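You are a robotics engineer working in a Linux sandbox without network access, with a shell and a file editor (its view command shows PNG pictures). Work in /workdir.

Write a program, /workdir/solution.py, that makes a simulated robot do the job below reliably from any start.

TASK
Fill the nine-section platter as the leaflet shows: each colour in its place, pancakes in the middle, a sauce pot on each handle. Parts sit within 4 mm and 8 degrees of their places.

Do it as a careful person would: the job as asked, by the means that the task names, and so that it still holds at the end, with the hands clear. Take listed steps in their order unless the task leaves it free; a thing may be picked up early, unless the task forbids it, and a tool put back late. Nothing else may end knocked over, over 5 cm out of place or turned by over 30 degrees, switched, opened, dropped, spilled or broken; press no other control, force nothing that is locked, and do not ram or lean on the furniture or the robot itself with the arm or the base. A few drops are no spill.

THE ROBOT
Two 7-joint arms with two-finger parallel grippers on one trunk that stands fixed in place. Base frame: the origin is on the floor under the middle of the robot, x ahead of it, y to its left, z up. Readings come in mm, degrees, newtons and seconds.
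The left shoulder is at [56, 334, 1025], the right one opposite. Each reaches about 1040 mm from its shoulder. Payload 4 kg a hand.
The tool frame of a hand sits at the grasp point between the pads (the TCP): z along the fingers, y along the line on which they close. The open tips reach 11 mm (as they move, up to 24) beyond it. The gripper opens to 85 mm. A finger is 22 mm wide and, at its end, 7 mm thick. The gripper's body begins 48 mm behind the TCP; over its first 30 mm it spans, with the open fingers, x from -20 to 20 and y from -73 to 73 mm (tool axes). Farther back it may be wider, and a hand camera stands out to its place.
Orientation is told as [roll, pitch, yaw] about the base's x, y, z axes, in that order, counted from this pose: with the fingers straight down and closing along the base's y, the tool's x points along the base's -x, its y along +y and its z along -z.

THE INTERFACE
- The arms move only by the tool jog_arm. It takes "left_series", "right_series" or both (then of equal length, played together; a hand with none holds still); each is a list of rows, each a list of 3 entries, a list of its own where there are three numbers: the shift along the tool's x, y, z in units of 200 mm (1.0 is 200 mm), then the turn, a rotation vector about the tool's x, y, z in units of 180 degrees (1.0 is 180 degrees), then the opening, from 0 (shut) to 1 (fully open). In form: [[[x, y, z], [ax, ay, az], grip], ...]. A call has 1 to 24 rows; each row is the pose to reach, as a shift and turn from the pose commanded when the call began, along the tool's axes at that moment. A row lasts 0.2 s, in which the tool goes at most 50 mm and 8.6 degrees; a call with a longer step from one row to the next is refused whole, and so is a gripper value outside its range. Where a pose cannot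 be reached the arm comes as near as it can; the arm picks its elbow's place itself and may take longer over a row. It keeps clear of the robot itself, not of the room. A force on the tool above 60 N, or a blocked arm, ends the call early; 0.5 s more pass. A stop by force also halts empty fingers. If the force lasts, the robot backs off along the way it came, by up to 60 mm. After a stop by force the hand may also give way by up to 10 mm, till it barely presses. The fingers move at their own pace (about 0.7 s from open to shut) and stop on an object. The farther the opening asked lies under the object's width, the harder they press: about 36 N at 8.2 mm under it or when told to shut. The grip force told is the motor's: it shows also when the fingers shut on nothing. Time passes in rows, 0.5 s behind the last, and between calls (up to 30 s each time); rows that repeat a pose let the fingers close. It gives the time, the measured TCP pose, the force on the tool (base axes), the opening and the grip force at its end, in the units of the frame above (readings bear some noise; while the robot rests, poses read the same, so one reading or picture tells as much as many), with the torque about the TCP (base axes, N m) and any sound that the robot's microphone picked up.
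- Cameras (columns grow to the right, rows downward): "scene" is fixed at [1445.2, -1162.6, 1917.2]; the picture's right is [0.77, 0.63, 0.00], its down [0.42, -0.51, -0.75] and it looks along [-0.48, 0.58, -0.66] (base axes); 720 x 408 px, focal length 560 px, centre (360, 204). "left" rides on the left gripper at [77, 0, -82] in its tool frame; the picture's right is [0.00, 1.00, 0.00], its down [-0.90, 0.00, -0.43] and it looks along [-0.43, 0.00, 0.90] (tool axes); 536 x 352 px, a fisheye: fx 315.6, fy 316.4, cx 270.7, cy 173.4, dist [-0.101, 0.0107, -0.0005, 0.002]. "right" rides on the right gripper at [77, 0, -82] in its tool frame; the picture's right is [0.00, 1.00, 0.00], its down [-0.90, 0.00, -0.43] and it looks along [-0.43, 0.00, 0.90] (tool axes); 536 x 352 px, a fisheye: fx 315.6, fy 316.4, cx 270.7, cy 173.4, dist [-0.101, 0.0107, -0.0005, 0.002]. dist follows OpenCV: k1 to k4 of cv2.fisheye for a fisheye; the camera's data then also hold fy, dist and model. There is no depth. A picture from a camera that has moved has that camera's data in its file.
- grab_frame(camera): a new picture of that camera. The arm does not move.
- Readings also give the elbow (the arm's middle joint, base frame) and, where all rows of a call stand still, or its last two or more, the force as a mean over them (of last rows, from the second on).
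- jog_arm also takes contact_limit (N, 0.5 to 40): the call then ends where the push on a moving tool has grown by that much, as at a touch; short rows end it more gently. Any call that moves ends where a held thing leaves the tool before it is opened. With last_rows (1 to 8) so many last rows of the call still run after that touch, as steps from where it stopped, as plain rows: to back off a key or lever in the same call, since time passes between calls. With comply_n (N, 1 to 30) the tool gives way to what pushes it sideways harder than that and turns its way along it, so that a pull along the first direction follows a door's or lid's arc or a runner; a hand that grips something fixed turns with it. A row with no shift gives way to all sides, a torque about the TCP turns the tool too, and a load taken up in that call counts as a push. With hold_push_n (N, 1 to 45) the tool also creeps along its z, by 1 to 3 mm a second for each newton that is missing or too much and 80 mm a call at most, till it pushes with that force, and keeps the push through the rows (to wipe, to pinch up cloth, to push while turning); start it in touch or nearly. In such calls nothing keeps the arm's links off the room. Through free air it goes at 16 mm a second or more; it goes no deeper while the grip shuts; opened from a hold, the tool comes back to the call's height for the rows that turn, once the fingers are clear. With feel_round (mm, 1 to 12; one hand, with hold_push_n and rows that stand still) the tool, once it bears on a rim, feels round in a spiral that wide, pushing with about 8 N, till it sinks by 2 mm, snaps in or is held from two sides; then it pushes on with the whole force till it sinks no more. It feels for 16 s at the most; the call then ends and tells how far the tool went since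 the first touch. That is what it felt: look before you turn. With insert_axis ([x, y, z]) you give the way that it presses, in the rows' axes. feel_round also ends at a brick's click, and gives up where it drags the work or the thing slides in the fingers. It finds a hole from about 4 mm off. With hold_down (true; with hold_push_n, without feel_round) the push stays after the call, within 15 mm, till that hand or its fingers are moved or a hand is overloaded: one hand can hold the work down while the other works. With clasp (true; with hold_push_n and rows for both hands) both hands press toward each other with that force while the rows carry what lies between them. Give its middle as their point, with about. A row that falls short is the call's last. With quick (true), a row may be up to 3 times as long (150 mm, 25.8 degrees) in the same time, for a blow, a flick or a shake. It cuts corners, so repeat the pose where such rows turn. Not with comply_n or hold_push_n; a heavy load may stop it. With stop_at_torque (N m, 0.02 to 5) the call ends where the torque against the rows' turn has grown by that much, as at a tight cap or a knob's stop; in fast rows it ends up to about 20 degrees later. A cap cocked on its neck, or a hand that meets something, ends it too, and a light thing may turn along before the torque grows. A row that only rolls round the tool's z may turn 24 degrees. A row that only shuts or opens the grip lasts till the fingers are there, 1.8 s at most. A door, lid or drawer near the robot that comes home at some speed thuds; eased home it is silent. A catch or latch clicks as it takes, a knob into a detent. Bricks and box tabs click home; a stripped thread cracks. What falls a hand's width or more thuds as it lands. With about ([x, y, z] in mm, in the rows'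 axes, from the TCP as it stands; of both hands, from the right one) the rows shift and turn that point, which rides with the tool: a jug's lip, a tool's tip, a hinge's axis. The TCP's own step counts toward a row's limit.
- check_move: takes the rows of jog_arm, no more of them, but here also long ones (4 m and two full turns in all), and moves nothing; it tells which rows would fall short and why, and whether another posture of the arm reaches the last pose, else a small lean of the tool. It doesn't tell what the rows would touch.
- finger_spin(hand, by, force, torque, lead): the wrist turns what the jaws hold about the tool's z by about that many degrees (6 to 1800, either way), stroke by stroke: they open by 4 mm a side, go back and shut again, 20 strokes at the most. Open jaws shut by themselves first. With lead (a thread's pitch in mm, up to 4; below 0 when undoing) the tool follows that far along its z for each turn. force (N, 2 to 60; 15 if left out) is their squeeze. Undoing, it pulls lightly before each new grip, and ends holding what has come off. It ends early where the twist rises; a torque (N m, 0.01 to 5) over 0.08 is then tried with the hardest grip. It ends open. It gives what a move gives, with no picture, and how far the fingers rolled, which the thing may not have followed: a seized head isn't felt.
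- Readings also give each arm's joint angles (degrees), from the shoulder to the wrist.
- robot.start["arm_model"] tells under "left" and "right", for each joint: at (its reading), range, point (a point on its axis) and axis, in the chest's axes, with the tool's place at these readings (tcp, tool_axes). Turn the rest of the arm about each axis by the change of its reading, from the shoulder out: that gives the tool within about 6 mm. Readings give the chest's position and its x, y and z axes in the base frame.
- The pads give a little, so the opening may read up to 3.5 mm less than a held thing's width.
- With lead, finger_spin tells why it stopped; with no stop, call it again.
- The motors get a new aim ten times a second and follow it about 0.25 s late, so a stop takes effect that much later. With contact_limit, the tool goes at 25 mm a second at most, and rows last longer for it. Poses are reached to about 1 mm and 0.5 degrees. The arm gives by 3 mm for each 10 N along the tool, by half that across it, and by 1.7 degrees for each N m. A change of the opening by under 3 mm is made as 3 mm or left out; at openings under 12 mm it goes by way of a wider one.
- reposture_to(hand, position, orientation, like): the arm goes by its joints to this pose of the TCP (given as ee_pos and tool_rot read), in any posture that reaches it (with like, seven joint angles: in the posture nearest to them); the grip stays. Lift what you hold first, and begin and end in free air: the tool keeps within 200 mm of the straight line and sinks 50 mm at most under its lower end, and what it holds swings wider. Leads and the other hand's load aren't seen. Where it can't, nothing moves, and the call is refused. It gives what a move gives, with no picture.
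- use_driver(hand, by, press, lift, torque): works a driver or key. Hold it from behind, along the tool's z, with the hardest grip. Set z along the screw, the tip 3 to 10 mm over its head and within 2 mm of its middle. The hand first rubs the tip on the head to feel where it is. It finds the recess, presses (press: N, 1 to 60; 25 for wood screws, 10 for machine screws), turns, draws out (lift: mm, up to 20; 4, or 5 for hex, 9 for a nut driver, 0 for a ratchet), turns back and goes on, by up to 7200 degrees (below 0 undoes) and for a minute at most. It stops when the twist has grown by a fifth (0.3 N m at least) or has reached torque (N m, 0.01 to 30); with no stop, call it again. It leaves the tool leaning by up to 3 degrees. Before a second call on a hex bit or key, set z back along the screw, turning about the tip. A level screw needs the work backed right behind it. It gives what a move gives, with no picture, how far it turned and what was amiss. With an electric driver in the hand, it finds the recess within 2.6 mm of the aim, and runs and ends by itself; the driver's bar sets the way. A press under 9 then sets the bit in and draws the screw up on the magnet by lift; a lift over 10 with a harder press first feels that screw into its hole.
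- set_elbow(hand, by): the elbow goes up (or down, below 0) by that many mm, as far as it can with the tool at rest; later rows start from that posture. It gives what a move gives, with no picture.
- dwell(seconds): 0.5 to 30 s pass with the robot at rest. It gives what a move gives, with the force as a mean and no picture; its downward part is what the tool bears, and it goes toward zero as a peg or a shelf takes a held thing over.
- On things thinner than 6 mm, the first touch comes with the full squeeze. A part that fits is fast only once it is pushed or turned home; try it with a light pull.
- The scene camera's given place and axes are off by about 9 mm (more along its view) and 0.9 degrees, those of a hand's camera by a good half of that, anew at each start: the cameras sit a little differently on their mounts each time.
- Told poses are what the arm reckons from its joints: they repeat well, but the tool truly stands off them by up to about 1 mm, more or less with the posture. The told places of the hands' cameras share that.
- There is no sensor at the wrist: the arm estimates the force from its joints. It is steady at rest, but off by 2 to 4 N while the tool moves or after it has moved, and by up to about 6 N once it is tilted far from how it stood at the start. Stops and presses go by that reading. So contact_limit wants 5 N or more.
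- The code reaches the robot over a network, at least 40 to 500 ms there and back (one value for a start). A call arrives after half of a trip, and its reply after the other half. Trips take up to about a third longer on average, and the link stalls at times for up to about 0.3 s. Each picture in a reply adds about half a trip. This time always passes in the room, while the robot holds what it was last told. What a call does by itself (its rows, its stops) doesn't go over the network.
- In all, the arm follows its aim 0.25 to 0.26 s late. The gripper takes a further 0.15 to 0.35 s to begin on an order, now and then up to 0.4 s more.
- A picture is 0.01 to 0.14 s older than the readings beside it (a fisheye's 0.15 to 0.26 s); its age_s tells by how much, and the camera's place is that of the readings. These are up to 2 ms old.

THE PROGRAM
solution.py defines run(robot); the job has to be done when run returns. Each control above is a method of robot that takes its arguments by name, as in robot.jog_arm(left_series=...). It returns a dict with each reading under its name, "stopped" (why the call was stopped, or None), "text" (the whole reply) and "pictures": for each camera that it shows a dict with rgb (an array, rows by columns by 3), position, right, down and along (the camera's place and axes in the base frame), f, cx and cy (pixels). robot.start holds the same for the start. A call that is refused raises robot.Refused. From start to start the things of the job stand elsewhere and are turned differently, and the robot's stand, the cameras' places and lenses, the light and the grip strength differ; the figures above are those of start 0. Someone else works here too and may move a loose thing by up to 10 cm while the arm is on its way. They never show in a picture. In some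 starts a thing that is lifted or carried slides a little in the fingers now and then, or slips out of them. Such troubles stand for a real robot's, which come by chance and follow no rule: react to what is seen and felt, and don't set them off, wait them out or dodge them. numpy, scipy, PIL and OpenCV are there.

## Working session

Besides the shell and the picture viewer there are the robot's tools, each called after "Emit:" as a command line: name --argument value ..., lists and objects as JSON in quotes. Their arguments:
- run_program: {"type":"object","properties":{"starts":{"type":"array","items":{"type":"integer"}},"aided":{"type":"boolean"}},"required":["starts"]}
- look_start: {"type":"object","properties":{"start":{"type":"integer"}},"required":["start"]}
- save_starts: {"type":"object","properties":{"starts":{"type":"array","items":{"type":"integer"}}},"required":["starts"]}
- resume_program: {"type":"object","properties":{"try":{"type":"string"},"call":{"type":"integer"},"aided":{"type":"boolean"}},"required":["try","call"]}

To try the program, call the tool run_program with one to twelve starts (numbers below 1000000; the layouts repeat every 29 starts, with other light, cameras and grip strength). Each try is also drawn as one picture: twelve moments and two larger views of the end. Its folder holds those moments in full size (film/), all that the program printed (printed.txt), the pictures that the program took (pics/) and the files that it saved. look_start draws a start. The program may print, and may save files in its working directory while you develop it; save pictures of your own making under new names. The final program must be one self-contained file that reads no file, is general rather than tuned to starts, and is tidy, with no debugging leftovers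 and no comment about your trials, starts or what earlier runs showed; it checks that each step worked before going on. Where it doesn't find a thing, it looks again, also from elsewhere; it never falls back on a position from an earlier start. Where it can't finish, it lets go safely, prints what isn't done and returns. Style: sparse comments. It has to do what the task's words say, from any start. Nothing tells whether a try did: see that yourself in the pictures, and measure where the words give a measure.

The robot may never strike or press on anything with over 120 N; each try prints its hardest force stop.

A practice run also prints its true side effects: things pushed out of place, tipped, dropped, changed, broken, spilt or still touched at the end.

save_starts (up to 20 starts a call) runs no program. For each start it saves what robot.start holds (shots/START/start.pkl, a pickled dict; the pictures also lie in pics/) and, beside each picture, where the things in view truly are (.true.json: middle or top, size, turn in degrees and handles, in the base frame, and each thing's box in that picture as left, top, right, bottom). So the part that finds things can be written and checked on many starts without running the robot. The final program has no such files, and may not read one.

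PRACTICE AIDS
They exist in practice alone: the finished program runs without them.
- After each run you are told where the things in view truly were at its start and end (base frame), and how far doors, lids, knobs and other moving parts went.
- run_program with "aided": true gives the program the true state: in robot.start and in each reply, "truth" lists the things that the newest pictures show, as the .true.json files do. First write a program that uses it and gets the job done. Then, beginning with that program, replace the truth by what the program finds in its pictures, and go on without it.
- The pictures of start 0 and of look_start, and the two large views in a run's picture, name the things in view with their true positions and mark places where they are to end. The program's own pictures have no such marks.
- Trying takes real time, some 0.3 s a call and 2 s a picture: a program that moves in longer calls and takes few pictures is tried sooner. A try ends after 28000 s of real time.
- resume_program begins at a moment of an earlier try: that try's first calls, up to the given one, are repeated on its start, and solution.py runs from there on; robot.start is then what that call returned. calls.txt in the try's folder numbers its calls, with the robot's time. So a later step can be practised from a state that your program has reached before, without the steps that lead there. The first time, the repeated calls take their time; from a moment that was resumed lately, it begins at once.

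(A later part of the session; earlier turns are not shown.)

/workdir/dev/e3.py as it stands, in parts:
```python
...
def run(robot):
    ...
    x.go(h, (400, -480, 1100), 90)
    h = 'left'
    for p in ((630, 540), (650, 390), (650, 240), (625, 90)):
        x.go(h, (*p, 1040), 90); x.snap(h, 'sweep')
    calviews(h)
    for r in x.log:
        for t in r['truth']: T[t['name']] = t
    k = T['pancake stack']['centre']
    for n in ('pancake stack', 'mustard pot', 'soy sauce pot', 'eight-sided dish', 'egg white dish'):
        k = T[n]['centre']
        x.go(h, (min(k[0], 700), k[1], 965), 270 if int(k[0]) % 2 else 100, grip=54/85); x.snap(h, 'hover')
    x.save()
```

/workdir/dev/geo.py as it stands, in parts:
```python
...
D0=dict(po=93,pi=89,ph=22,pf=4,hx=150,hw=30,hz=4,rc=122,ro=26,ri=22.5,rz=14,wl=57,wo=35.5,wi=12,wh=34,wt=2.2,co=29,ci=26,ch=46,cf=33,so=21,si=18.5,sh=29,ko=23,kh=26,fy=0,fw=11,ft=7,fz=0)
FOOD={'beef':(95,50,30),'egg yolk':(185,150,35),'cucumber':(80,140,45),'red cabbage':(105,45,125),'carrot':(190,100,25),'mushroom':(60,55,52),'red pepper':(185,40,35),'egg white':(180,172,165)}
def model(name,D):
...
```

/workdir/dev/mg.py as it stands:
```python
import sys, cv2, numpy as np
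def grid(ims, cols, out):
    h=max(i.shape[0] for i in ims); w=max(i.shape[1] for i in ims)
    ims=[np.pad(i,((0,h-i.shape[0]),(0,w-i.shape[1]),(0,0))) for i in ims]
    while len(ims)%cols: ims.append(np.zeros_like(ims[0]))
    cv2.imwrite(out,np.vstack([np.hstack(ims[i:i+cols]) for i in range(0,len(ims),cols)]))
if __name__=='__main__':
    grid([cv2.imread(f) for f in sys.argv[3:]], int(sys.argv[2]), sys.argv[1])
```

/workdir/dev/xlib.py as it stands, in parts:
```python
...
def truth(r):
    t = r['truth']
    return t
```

```bash
cd /workdir; cat > dev/p1.py <<'E'
"""Fill the nine-section platter as its leaflet shows.

The hand cameras calibrate themselves on the fingers and the platter. All things are found by fitting
solid models to the edges in the pictures. Lengths are in mm, angles in degrees, poses are 4x4 matrices.
"""
import itertools

import cv2
import numpy as np
from scipy.ndimage import gaussian_filter1d, maximum_filter1d
from scipy.optimize import least_squares, linear_sum_assignment
from scipy.spatial.transform import Rotation


# ---------------------------------------------------------------- poses

def pose(p=(0, 0, 0), yaw=0.0, turn=(0, 0, 0)):
    T = np.eye(4)
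    T[:3, :3] = (Rotation.from_rotvec(turn, degrees=True) * Rotation.from_euler('z', yaw, degrees=True)).as_matrix()
    T[:3, 3] = p
    return T


def inv(T):
    return np.linalg.inv(T)


def apply(T, points):
    return np.asarray(points) @ T[:3, :3].T + T[:3, 3]


def shifted(T, by):
    T = T.copy()
    T[:3, 3] += by
    return T


def raised(T, dz):
    return shifted(T, (0, 0, dz))


def rotvec(T):
    return Rotation.from_matrix(T[:3, :3]).as_rotvec(degrees=True)


def yaw_and_lean(T):
    """Split the turn of T into a yaw and a following lean about a level axis."""
    axis = np.cross([0, 0, 1], T[:3, 2])
    lean = axis / max(np.linalg.norm(axis), 1e-9) * np.degrees(np.arccos(np.clip(T[2, 2], -1, 1)))
    level = pose(turn=-lean) @ T
    return np.degrees(np.arctan2(level[1, 0], level[0, 0])), lean


def yaw_of(T):
    return yaw_and_lean(T)[0]


def tilt_of(T):
    return np.linalg.norm(yaw_and_lean(T)[1])


def levelled(T):
    return pose(T[:3, 3], yaw_of(T))


def wrap(angle, period=360.0):
    return (angle + period / 2) % period - period / 2


def heading(angle):
    return np.array([np.cos(np.radians(angle)), np.sin(np.radians(angle)), 0.0])


def apart(A, B):
    return np.linalg.norm(A[:2, 3] - B[:2, 3])


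DOWN = np.diag([-1.0, 1.0, -1.0, 1.0])
CAMERA_MOUNT = pose((77, 0, -81.5), 90) @ pose(turn=(-25.5, 0, 0))


# ---------------------------------------------------------------- solid models

BLACK, RED, DARK_RED = (42, 40, 38), (150, 40, 35), (95, 14, 12)
LIGHT, GOLD, GREY = (165, 163, 155), (190, 155, 80), (60, 58, 58)
FOODS = {'beef': (100, 56, 34), 'egg yolk': (195, 160, 45), 'cucumber': (90, 145, 55),
         'red cabbage': (115, 50, 135), 'carrot': (195, 105, 30), 'mushroom': (62, 58, 58),
         'red pepper': (190, 45, 38), 'egg white': (185, 185, 180)}
SAUCES = {'mustard': (195, 155, 35), 'soy': (70, 45, 40)}
CENTRE, PANCAKES = 'eight-sided dish', 'pancakes'

PLATTER_FLOOR, SLOT_RADIUS, RING_RADIUS, CENTRE_FLOOR = 5.0, 58.5, 121.5, 31.0


def log_colour(rgb):
    return np.log(np.asarray(rgb, np.float32) + 20)


def ngon(apothem, n, centre=(0, 0)):
    a = (np.arange(n) + 0.5) * 2 * np.pi / n
    return apothem / np.cos(np.pi / n) * np.c_[np.cos(a), np.sin(a)] + centre


def rect(xs, ys):
    (x0, x1), (y0, y1) = sorted(xs), sorted(ys)
    return np.array([[x0, y0], [x1, y0], [x1, y1], [x0, y1]], float)


def sides(polygon):
    along = np.roll(polygon, -1, 0) - polygon
    normals = along[:, ::-1] * (1, -1) / np.linalg.norm(along, axis=1)[:, None]
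    return normals, (normals * polygon).sum(1)


def inset(polygon, by):
    n, d = sides(polygon)
    return np.array([np.linalg.solve([n[i - 1], n[i]], [d[i - 1] - by, d[i] - by]) for i in range(len(n))])


def outline(polygon, z, spacing):
    """Points along a level polygon, with their tangents."""
    points, tangents = [], []
    for a, b in zip(polygon, np.roll(polygon, -1, 0)):
        length = np.linalg.norm(b - a)
        n = max(1, int(round(length / spacing)))
        for f in (np.arange(n) + 1) / (n + 1):
            points.append([*(a + (b - a) * f), z])
            tangents.append([*((b - a) / length), 0])
    return np.array(points), np.array(tangents)


class Prism:
    def __init__(self, polygon, z0, z1):
        self.polygon, self.z0, self.z1 = polygon, z0, z1
        n, d = sides(polygon)
        self.normals = np.vstack([np.c_[n, np.zeros(len(n))], (0, 0, 1), (0, 0, -1)])
        self.offsets = np.r_[d, z1, -z0]

    def cross(self, origin, rays):
        """Where rays enter, whether through the top, where they leave, whether through the bottom."""
        rate = rays @ self.normals.T + 1e-12
        t = (self.offsets - self.normals @ origin) / rate
        enter, leave = np.where(rate < 0, t, -np.inf), np.where(rate > 0, t, np.inf)
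        top = len(self.polygon)
        return enter.max(1), enter.argmax(1) == top, leave.min(1), leave.argmin(1) == top + 1

    def planes(self, points):
        return points @ self.normals.T - self.offsets


class Cup:
    """An upright prism, hollow down to `floor` within `hollow`. Colours: wall, rim, lining, floor."""

    def __init__(self, polygon, z0, z1, colours, hollow=None, floor=None):
        self.outer = Prism(polygon, z0, z1)
        self.inner = None if hollow is None else Prism(hollow, floor, z1)
        self.colours = log_colour(colours if len(colours) == 4 else list(colours) + [colours[-1]] * (4 - len(colours)))
        self.middle = np.r_[polygon.mean(0), (z0 + z1) / 2]
        self.radius = np.hypot(np.linalg.norm(polygon - polygon.mean(0), axis=1).max(), (z1 - z0) / 2)

    def cast(self, origin, rays):
        to = self.middle - origin
        near = np.flatnonzero(to @ to - (rays @ to) ** 2 < self.radius ** 2)
        t, top, leave, _ = self.outer.cross(origin, rays[near])
        hit, face = (t < leave) & (t > 0), top.astype(int)
        if self.inner is not None:
            enter, open_top, leave, bottom = self.inner.cross(origin, rays[near])
            inside = top & open_top & (enter < leave)
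            t, face = np.where(inside, leave, t), np.where(inside, 2 + bottom, face)
        return near[hit], t[hit], self.colours[face[hit]]

    def distance(self, points):
        d = self.outer.planes(points)
        level, upright = d[:, :-2].max(1), d[:, -2:].max(1)
        d = np.where((level > 0) & (upright > 0), np.hypot(level, upright), np.maximum(level, upright))
        if self.inner is not None:
            d = np.maximum(d, -np.delete(self.inner.planes(points), -2, 1).max(1))
        return d

    def edges(self, spacing):
        o, i = self.outer, self.inner
        found = [outline(o.polygon, o.z1, spacing), outline(o.polygon, o.z0, spacing)]
        if i is not None:
            found.append(outline(i.polygon, i.z1, spacing))
            if i.z1 - i.z0 > 5:
                found.append(outline(i.polygon, i.z0, 2 * spacing))
        if len(o.polygon) <= 8 and o.z1 - o.z0 > 10:
            points = np.array([[*corner, z] for corner in o.polygon for z in np.arange(o.z0 + 2, o.z1 - 1, spacing)])
            found.append((points, np.tile([0.0, 0, 1], (len(points), 1))))
        return found


class Body:
    """A rigid thing; its frame lies in the middle of its foot. `symmetry` is the least turn that changes nothing."""

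    def __init__(self, name, kind, cups, symmetry=360, spacing=3.0, T=None):
        self.name, self.kind, self.cups, self.symmetry, self.T = name, kind, cups, symmetry, T
        self.height = cups[0].outer.z1
        self.radius = max(np.linalg.norm(cup.outer.polygon, axis=1).max() for cup in cups)
        if spacing:
            self.points, self.tangents = (np.vstack(a) for a in zip(*[e for cup in cups for e in cup.edges(spacing)]))

    def at(self, T):
        other = object.__new__(Body)
        other.__dict__.update(self.__dict__, T=T)
        return other

    def distance(self, points):
        local = apply(inv(self.T), points)
        return np.min([cup.distance(local) for cup in self.cups], 0)

    def top(self):
        return self.T[2, 3] + self.height + self.radius * np.sin(np.radians(tilt_of(self.T)))


def make_platter():
    cups = [Cup(ngon(93, 8), 0, 22, [BLACK, BLACK, DARK_RED, RED], ngon(88, 8), PLATTER_FLOOR)]
    for s in (1, -1):
        ring = (s * RING_RADIUS, 0)
        cups.append(Cup(rect((s * 92, s * 149.5), (-30, 30)), 0, 5, [BLACK]))
        cups.append(Cup(ngon(25.7, 28, ring), 5, 16, [DARK_RED, RED, DARK_RED, BLACK], ngon(22.1, 28, ring), 5.01))
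    return Body('platter', 'platter', cups, 180, 6.0)


def make_parts():
    wedge = np.array([[-28.4, -11.9], [28.4, -35.4], [28.4, 35.4], [-28.4, 11.9]])
    parts = [Body(name, 'wedge', [Cup(wedge, 0, 33.6, [BLACK, RED, food], inset(wedge, 2.4), 32.6)])
             for name, food in FOODS.items()]
    parts.append(Body(CENTRE, 'centre',
                      [Cup(ngon(29, 8), 0, 46, [BLACK, BLACK, DARK_RED, RED], ngon(26, 8), CENTRE_FLOOR)], 45))
    parts.append(Body(PANCAKES, 'stack', [Cup(ngon(22.8, 36), 0, 26, [(135, 112, 72), (195, 175, 130)])], 0))
    parts += [Body(name, 'pot', [Cup(ngon(20.9, 36), 0, 29, [GOLD, GOLD, GOLD, sauce], ngon(18.6, 36), 27)], 0)
              for name, sauce in SAUCES.items()]
    return {part.name: part for part in parts}


def finger_tip(gap):
    """How far the tips reach beyond the TCP: they swing forward as they close."""
    return np.sqrt(57.5 ** 2 - (gap / 2 - 5.5) ** 2) - 33


def hand_boxes(gap):
    """The hand in the tool frame as (x range, y range, z range): pads, their holders, linkages, body, camera."""
    g, tip = gap / 2, finger_tip(gap)
    finger = [((-11, 11), (g, g + 7), (tip - 37.5, tip)),
              ((-8, 8), (g + 7, g + 14), (tip - 38, tip - 5)),
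              ((-16, 16), (g, g + 31), (tip - 58, tip - 37))]
    boxes = [(x, (s * y[0], s * y[1]), z) for x, y, z in finger for s in (1, -1)]
    return boxes + [((-20, 20), (-70, 70), (-95, -48)), ((-46, 46), (-46, 46), (-260, -85)),
                    ((46, 100), (-24, 24), (-170, -66))]


def make_hand(gap, T):
    return Body('hand', 'hand', [Cup(rect(x, y), *z, [GREY]) for x, y, z in hand_boxes(gap)[:6]], spacing=0, T=T)


def make_pads(gap, T):
    """The hand, with the edges of its pads that stand out against what lies below."""
    body, g, tip = make_hand(gap, T), gap / 2, finger_tip(gap)
    lines = [((-9.5, g, tip), (9.5, g, tip), 14), ((11, g + 1.5, tip), (11, g + 5.5, tip), 8),
             ((-11, g, tip - 3), (-11, g, tip - 30), 14)]
    points = np.vstack([np.linspace(a, b, n) for a, b, n in lines])
    tangents = np.vstack([np.tile(np.subtract(b, a) / np.linalg.norm(np.subtract(b, a)), (n, 1)) for a, b, n in lines])
    body.points, body.tangents = (np.vstack([a, a * (1, -1, 1)]) for a in (points, tangents))
    return body


def cast(bodies, origin, rays):
    """Distance and log colour of what each ray meets first."""
    depth, colour = np.full(len(rays), np.inf), np.tile(log_colour(LIGHT), (len(rays), 1))
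    for body in bodies:
        o, d = apply(inv(body.T), origin), rays @ body.T[:3, :3]
        for cup in body.cups:
            i, t, c = cup.cast(o, d)
            nearer = t < depth[i]
            depth[i[nearer]], colour[i[nearer]] = t[nearer], c[nearer]
    return depth, colour


# ---------------------------------------------------------------- pictures

class View:
    """A picture from a hand's camera. The camera's mount and white balance are those of `arm` at the time of use."""

    def __init__(self, arm, picture, tool, gap):
        self.arm, self.tool, self.gap = arm, tool, gap
        self.rgb = np.asarray(picture['rgb'], np.float32)
        self.focal = np.array([picture['f'], picture.get('fy', picture['f'])])
        self.centre = np.array([picture['cx'], picture['cy']])
        self.lens = np.r_[np.asarray(picture['dist'])[::-1], 1]
        self.hand = make_hand(gap, tool)

    def camera(self):
        return self.tool @ self.arm.mount

    def project(self, points, camera=None):
        q = apply(inv(self.camera() if camera is None else camera), points)
        r = np.hypot(q[..., 0], q[..., 1]) + 1e-9
        angle = np.arctan2(r, q[..., 2])
        return q[..., :2] * (angle * np.polyval(self.lens, angle ** 2) / r)[..., None] * self.focal + self.centre

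    def rays(self, uv):
        q = (uv - self.centre) / self.focal
        angle = r = np.linalg.norm(q, axis=1) + 1e-9
        for _ in range(10):
            angle = r / np.polyval(self.lens, angle ** 2)
        camera = self.camera()
        return camera[:3, 3], np.c_[q * (np.sin(angle) / r)[:, None], np.cos(angle)] @ camera[:3, :3].T

    def inside(self, uv, margin=5):
        size = np.array(self.rgb.shape[1::-1])
        return (((uv > margin) & (uv < size - 1 - margin)).all(-1)
                & (np.linalg.norm(uv - size / 2, axis=-1) < 0.565 * size[0]))

    def sample(self, uv):
        return cv2.remap(self.rgb, uv.astype(np.float32), None, cv2.INTER_LINEAR, borderMode=cv2.BORDER_REPLICATE)

    def open_pixels(self):
        """Mask of the pixels that the hand leaves free."""
        h, w = self.rgb.shape[:2]
        uv = np.stack(np.meshgrid(np.arange(1.5, w, 4), np.arange(1.5, h, 4)), -1)
        free = np.isinf(cast([self.hand], *self.rays(uv.reshape(-1, 2)))[0]).reshape(uv.shape[:2]) & self.inside(uv, 1)
        return cv2.resize(cv2.erode(free.astype(np.uint8), np.ones((3, 3))), (w, h), interpolation=cv2.INTER_NEAREST)

    def from_above(self, xs, ys, z):
        """The level plane z as a map, indexed [x, y], and where the picture shows it."""
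        uv = self.project(np.stack(np.broadcast_arrays(xs[:, None], ys[None], z), -1)).astype(np.float32)
        return self.sample(uv), cv2.remap(self.open_pixels(), uv, None, cv2.INTER_NEAREST) > 0


# ---------------------------------------------------------------- fitting models to edges

class Edges:
    """The visible edge points of a body in one view, and how well each fits when moved across its edge."""
    STEP = 0.5

    def __init__(self, view, body, others, reach):
        points = apply(body.T, body.points)
        uv = view.project(points)
        along = view.project(points + 0.5 * body.tangents @ body.T[:3, :3].T) - uv
        along /= np.linalg.norm(along, axis=1)[:, None] + 1e-9
        across = along[:, ::-1] * (1, -1)
        i = np.flatnonzero(view.inside(uv))

        probes = uv[i, None] + across[i, None] * np.array([-1.6, -0.4, 0.4, 1.6])[:, None]
        origin, rays = view.rays(probes.reshape(-1, 2))
        depth, colour = cast([body] + others, origin, rays)
        depth, colour = depth.reshape(-1, 4), colour.reshape(-1, 4, 3)
        away = np.linalg.norm(points[i] - origin, axis=1)[:, None]
        change = colour[:, 2] - colour[:, 1]
        change = change - 0.6 * change.mean(1, keepdims=True)
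        contrast = np.linalg.norm(change, axis=1)
        keep = ((np.abs(depth[:, 1:3] - away).min(1) < 2.5) & ((depth[:, 1:3] - away).min(1) > -4) & (contrast > 0.1)
                & (colour[:, 0] == colour[:, 1]).all(1) & (colour[:, 2] == colour[:, 3]).all(1))
        if body.kind != 'hand':
            wide = uv[i, None] + across[i, None] * np.array([-4, 4])[:, None]
            keep &= np.isinf(cast([view.hand], *view.rays(wide.reshape(-1, 2)))[0]).reshape(-1, 2).all(1)
        i, change, contrast = i[keep], change[keep], contrast[keep]
        self.view, self.local, self.uv, self.across = view, body.points[i], uv[i], across[i]
        self.offsets = np.arange(-reach - 2, reach + 2.01, self.STEP)
        self.response = np.zeros((len(i), len(self.offsets)))
        if len(i):
            line = self.uv[:, None] + self.across[:, None] * self.offsets[:, None]
            profile = sum(view.sample(line + k * along[i, None]) for k in (-1.5, 0, 1.5)) / 3
            slope = gaussian_filter1d(profile, 1.3, axis=1, order=1) / (gaussian_filter1d(profile, 6, axis=1) + 20)
            step = (slope * (change / contrast[:, None])[:, None]).sum(2) * 3 / self.STEP
            self.response = np.maximum(step, 0) / np.minimum(0.5 * contrast, 0.25)[:, None]

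    def moves(self, T):
        return ((self.view.project(apply(T, self.local)) - self.uv) * self.across).sum(1)

    def peaks(self, around, width):
        """For each point the best edge near the offset `around`, and its strength from 0 to 1."""
        r, rows = self.response, np.arange(len(self.response))
        is_peak = np.zeros(r.shape, bool)
        is_peak[:, 1:-1] = (r[:, 1:-1] >= r[:, :-2]) & (r[:, 1:-1] > r[:, 2:])
        merit = is_peak * np.sqrt(r) * np.exp(-0.5 * ((self.offsets - around[:, None]) / width) ** 2)
        k = np.clip(merit.argmax(1), 1, r.shape[1] - 2)
        a, b, c = r[rows, k - 1], r[rows, k], r[rows, k + 1]
        fine = np.clip(0.5 * (a - c) / np.minimum(a - 2 * b + c, -1e-9), -0.5, 0.5)
        return self.offsets[k] + fine * self.STEP, np.clip(b * 1.3 - 0.3, 0, 1) * is_peak[rows, k]


class Fit:
    """The pose of a body that best explains the edges in some views.

    `spread` says how far off the body's present pose may be: mm along and degrees about the axes of `frame`.
    `quality` is the share of its visible edges that were found, `count` their number.
    """

    def __init__(self, body, views, others, spread, frame=None):
        self.start, self.spread = body.T, np.maximum(np.asarray(spread, float), 1e-3)
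        self.axes = np.eye(3) if frame is None else frame[:3, :3]
        self.pivot = apply(body.T, (0, 0, body.height * (body.kind != 'hand')))
        if body.symmetry == 0 and frame is None:
            self.spread[5] = 1e-3
        self.T, self.quality, self.count, self.edges = body.T, 0.0, 0, []
        x = np.zeros(6)
        distance = min(np.linalg.norm(view.camera()[:3, 3] - self.pivot) for view in views)
        slack = self.spread[:3].max() + np.radians(self.spread[3:].max()) * body.radius * 0.5
        for search, reach in ((1.0, 4 + 2.5 * slack * 320 / distance), (0.25, 6), (0, 3)):
            self.edges = [Edges(view, body.at(self.posed(x)), others, int(min(reach, 45))) for view in views]
            self.edges = [e for e in self.edges if len(e.uv)]
            self.count = sum(len(e.uv) for e in self.edges)
            if self.count < 12:
                self.quality = 0.0
                return
            J = np.stack([np.concatenate([e.moves(self.posed(x + 0.05 * d)) for e in self.edges]) / 0.05
                          for d in np.eye(6)], 1)
            x = x + self.refine(J, x, self.search(J, x, search) if search else np.zeros(6))
        self.T = self.posed(x)

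    def posed(self, x):
        return pose(self.pivot + self.axes @ x[:3], turn=self.axes @ x[3:]) @ pose(-self.pivot) @ self.start

    def search(self, J, x, scale):
        response = np.minimum(np.vstack([e.response for e in self.edges]), 1).astype(np.float32)
        rows, middle = np.arange(len(response)), (response.shape[1] - 1) / 2
        random = np.random.default_rng(0)
        best = np.zeros((1, 6))
        for width, share, n in ((7, 1.0, 2400), (5, 0.3, 1200), (3, 0.1, 600)):
            tries = best[np.arange(n) % len(best)] + random.normal(size=(n, 6)) * self.spread * share * scale
            tries = np.vstack([best, tries])
            k = np.rint(tries @ J.T / Edges.STEP + middle).astype(int)
            near = gaussian_filter1d(maximum_filter1d(response, width, axis=1), width / 4, axis=1)
            near[:, [0, -1]] = 0
            score = near[rows, np.clip(k, 0, response.shape[1] - 1)].mean(1)
            score -= 0.004 * (((x + tries) / self.spread) ** 2).sum(1)
            best = tries[np.argsort(-score)[:12]]
        return best[0]

    def refine(self, J, x, step):
        splits = np.cumsum([len(e.uv) for e in self.edges])[:-1]
        prior = np.diag(4 / self.spread ** 2)
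        for width in (1.6, 1.2, 0.9, 0.8):
            self.matches = [e.peaks(now, width) for e, now in zip(self.edges, np.split(J @ step, splits))]
            offset, strength = (np.concatenate(a) for a in zip(*self.matches))
            for _ in range(2):
                weight = strength / (1 + ((offset - J @ step) / (0.7 * width)) ** 2) ** 2
                step = np.linalg.solve(J.T @ (J * weight[:, None]) + prior, J.T @ (weight * offset) - prior @ x)
        self.quality = float(np.mean(strength / (1 + (offset - J @ step) ** 4)))
        return step

    def found_edges(self):
        """Per view: points of the body, where their edge was seen, the edge's normal and a weight."""
        return [(e.view, e.local, e.uv + e.across * offset[:, None], e.across, np.sqrt(strength))
                for e, (offset, strength) in zip(self.edges, self.matches)]


def calibrate(arm, views, platter):
    """Correct the camera's mount from views of the fingers and the platter; gives the platter's pose or None."""
    T = platter.T
    for shift, turn in ((6.0, 0.6), (0.7, 0.2)):
        pads = [Fit(make_pads(v.gap, v.tool), [v], [], [shift] * 3 + [turn] * 3, v.tool) for v in views]
        plates = [Fit(platter.at(T), [v], [], [1.2 * shift] * 3 + [turn, turn, 4 * turn]) for v in views]
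        pads, plates = ([f.found_edges()[0] for f in fits if f.quality > 0.4] for fits in (pads, plates))
        if not pads or len(plates) < 2:
            return None

        def unpack(x, base=T):
            return pose(x[:3]) @ pose(CAMERA_MOUNT[:3, 3], turn=x[3:6]) @ pose(-CAMERA_MOUNT[:3, 3]) @ CAMERA_MOUNT, \
                pose(base[:3, 3] + x[6:9], yaw_of(base) + x[9])

        def errors(x):
            mount, plate = unpack(x)
            out = [x[:6] / (12, 12, 12, 1, 1, 1)]
            for group, on_hand in ((pads, True), (plates, False)):
                for view, local, uv, across, weight in group:
                    seen = view.project(apply(view.tool if on_hand else plate, local), view.tool @ mount)
                    out.append(((seen - uv) * across).sum(1) * weight)
            return np.concatenate(out)

        x = least_squares(errors, np.zeros(10), loss='soft_l1', f_scale=1.0).x
        arm.mount, T = unpack(least_squares(errors, x, loss='cauchy', f_scale=0.6).x)
    return T
E
cat > dev/tl.py <<'E'
# offline helpers
import sys,pickle,glob,time; sys.path.insert(0,'/workdir/dev')
from mg import grid
class FakeArm:
    def __init__(s,side): s.side=side; s.mount=CAMERA_MOUNT.copy(); s.white=np.zeros(3)
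NAMES={'lacquer platter':'platter','eight-sided dish':CENTRE,'pancake stack':PANCAKES,'mustard pot':'mustard','soy sauce pot':'soy','leaflet':'leaflet',**{k+' dish':k for k in FOODS}}
def true_pose(t):
    n=NAMES[t['name']]; return pose((*t['centre'][:2],t['foot_top_z'][0]),t['yaw']+(90 if n in FOODS else 0))
def load(path):
    L=pickle.load(open(path,'rb')); arms={h:FakeArm(h) for h in ('left','right')}; V=[]; T={}
    for r in L:
        h=r['cam']; a=r['all']; tool=np.eye(4); tool[:3,:3]=Rotation.from_euler('xyz',a[h+'_tool_rot'],degrees=True).as_matrix(); tool[:3,3]=a[h+'_ee_pos']
        v=View(arms[h],r['pictures'][h],tool@DOWN,a[h+'_finger_gap']); v.tag=r['tag']; v.truth={NAMES[t['name']]:true_pose(t) for t in r['truth'] if t['name'] in NAMES}; V.append(v)
        for k,p in v.truth.items(): T.setdefault(k,p)
    return arms,V,T
def draw(v,fits,s=1.5):
    im=cv2.resize(v.rgb[...,::-1].astype(np.uint8),None,fx=s,fy=s,interpolation=cv2.INTER_CUBIC)
    for f in fits:
        if f.count<12: continue
        for e,(o,st) in zip(f.edges,f.matches):
            if e.view is v:
                m=e.moves(f.T); q=e.uv+e.across*m[:,None]
                for a,ok in zip(q,st/(1+(o-m)**4)): cv2.circle(im,tuple(np.round((a+.5)*s-.5).astype(int)),1,(0,255,0) if ok>.5 else (255,0,255),-1)
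    return im
RUNS=sorted(glob.glob('/workdir/runs/00[67]_*/log.pkl'))
np.set_printoptions(precision=2,suppress=True,linewidth=200)
E
cat > dev/t1.py <<'E'
exec(open('/workdir/dev/p1.py').read()); exec(open('/workdir/dev/tl.py').read())
P=make_platter(); CAL={}
for path in RUNS:
    arms,V,T=load(path)
    for h,a in arms.items():
        vs=[v for v in V if v.arm is a and v.tag=='cal']; t=time.time()
        R=calibrate(a,vs,P.at(shifted(T['platter'],(3,-3,0))@pose(yaw=1.5)))
        d=a.mount@inv(CAMERA_MOUNT)
        pf=[Fit(make_pads(v.gap,v.tool),[v],[],[1,1,1,.01,.01,.01],v.tool) for v in vs]
        pl=[Fit(P.at(R),[v],[],[2,2,2,.01,.01,1]) for v in vs]
        print(path[-18:-8],h[0],a.mount[:3,3]-CAMERA_MOUNT[:3,3],rotvec(d),'plat',R[:3,3]-T['platter'][:3,3],round(wrap(yaw_of(R)-yaw_of(T['platter'])),1),'pads',np.mean([(inv(v.tool)@f.T)[:3,3] for v,f in zip(vs,pf)],0),'q',np.array([f.quality for f in pf+pl]),'scat',np.std([f.T[:3,3] for f in pl],0),round(time.time()-t,1))
        CAL[path,h]=a.mount
pickle.dump(CAL,open('/workdir/dev/cal.pkl','wb'))
grid([draw(vs[0],[pf[0],pl[0]]),draw(vs[1],[pf[1],pl[1]])],2,'/workdir/v/a.png')
E
python3 dev/t1.py
```

```text
06_start13 l [5.64 3.93 3.55] [ 0.01 -0.53 -0.32] plat [-0.6  -0.36 -4.26] 0.4 pads [-0.02  0.02 -0.03] q [0.64 0.64 0.58 0.9  0.9  0.94] scat [0.27 0.75 0.51] 1.0
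06_start13 r [-3.5   4.56 10.57] [ 1.23 -0.21  2.44] plat [ 4.61 -3.94  0.26] -1.9 pads [-0.15  0.    0.04] q [0.46 0.56 0.36 0.81 0.86 0.76] scat [1.13 0.73 0.58] 1.0
06_start24 l [-0.05  3.82 -5.44] [-0.23 -0.03  0.15] plat [ 0.35  1.83 -4.44] -0.5 pads [ 0.02 -0.   -0.07] q [0.63 0.63 0.63 0.91 0.88 0.93] scat [0.08 0.12 0.07] 0.9
06_start24 r [-4.26 -1.26  4.56] [ 0.37 -0.03 -0.26] plat [0.79 1.04 1.13] -0.4 pads [0.07 0.01 0.06] q [0.65 0.63 0.58 0.79 0.8  0.8 ] scat [0.11 0.29 0.25] 0.8
006_start5 l [ 1.26 -1.92 -0.05] [-0.11  0.4   0.19] plat [ 0.02  0.06 -4.85] -0.3 pads [ 0.07 -0.   -0.07] q [0.53 0.65 0.52 0.92 0.91 0.94] scat [0.06 0.11 0.1 ] 1.0
006_start5 r [ 4.7   1.76 -4.7 ] [-0.3   0.1   0.16] plat [ 0.07 -0.2  -4.97] -0.6 pads [ 0.08  0.01 -0.13] q [0.62 0.63 0.6  0.89 0.93 0.87] scat [0.13 0.21 0.17] 1.0
07_start16 l [4.82 0.9  0.16] [ 0.05  0.48 -0.24] plat [-0.21  0.98 -1.71] 0.5 pads [0.12 0.01 0.06] q [0.72 0.75 0.65 0.91 0.91 0.88] scat [0.23 0.36 0.3 ] 0.9
07_start16 r [-3.66  0.49  3.31] [ 0.28 -0.62 -0.07] plat [-1.87  0.91 -4.96] 0.3 pads [ 0.16 -0.06 -0.29] q [0.52 0.63 0.44 0.87 0.91 0.9 ] scat [0.27 0.5  0.12] 1.0
07_start19 l [1.68 5.84 6.21] [-0.24  0.26 -0.37] plat [ 0.08  0.19 -4.85] 0.4 pads [ 0.02  0.   -0.05] q [0.62 0.62 0.64 0.87 0.88 0.92] scat [0.09 0.09 0.2 ] 1.0
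07_start19 r [-2.99  0.66  4.5 ] [0.5  0.28 0.11] plat [-0.32  0.06 -2.3 ] 0.3 pads [0.03 0.   0.03] q [0.68 0.74 0.74 0.87 0.92 0.9 ] scat [0.03 0.16 0.06] 1.0
07_start25 l [ 3.06  4.77 -6.67] [-0.31  0.13 -0.16] plat [-0.1  -0.09 -3.72] 0.3 pads [ 0.16  0.04 -0.27] q [0.55 0.64 0.65 0.95 0.93 0.86] scat [0.09 0.22 0.29] 0.9
07_start25 r [-2.19 -3.97 -4.37] [0.42 0.49 0.23] plat [-0.73 -0.04 -1.06] 0.1 pads [0.02 0.   0.11] q [0.62 0.74 0.54 0.86 0.91 0.9 ] scat [0.14 0.19 0.15] 0.9
07_start27 l [-9.27 -0.83  7.84] [-0.55 -0.06 -1.73] plat [-0.37  0.98 -2.82] 1.3 pads [ 0.06  0.02 -0.07] q [0.67 0.54 0.68 0.89 0.8  0.84] scat [0.06 0.08 0.12] 0.9
07_start27 r [-6.14  4.4  10.19] [-0.49 -1.18 -0.41] plat [ 0.55  0.61 -2.31] -0.4 pads [-0.13  0.07  0.11] q [0.58 0.6  0.55 0.83 0.8  0.86] scat [0.09 0.02 0.2 ] 1.0
07_start53 l [ 2.83 -1.75  8.82] [-0.54  0.05 -0.07] plat [ 0.2  -1.34 -0.34] -0.4 pads [-0.13  0.    0.04] q [0.74 0.74 0.74 0.92 0.9  0.94] scat [0.43 0.19 0.26] 1.0
07_start53 r [3.12 2.22 1.22] [ 0.59 -0.45 -0.06] plat [ 1.96 -1.46 -2.59] -0.8 pads [-0.07 -0.06  0.04] q [0.46 0.49 0.49 0.87 0.87 0.82] scat [0.23 0.36 0.03] 0.9
007_start7 l [0.03 3.8  5.77] [-0.81  0.22 -0.14] plat [ 0.49  0.11 -1.27] 0.6 pads [0.08 0.   0.06] q [0.75 0.74 0.7  0.87 0.85 0.89] scat [0.21 0.1  0.78] 1.0
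007_start7 r [-6.23  5.03  6.18] [-0.23 -0.46  0.15] plat [-0.15  0.31 -1.22] 0.5 pads [-0.01  0.    0.05] q [0.69 0.72 0.68 0.86 0.88 0.88] scat [0.56 0.68 0.46] 1.0
```

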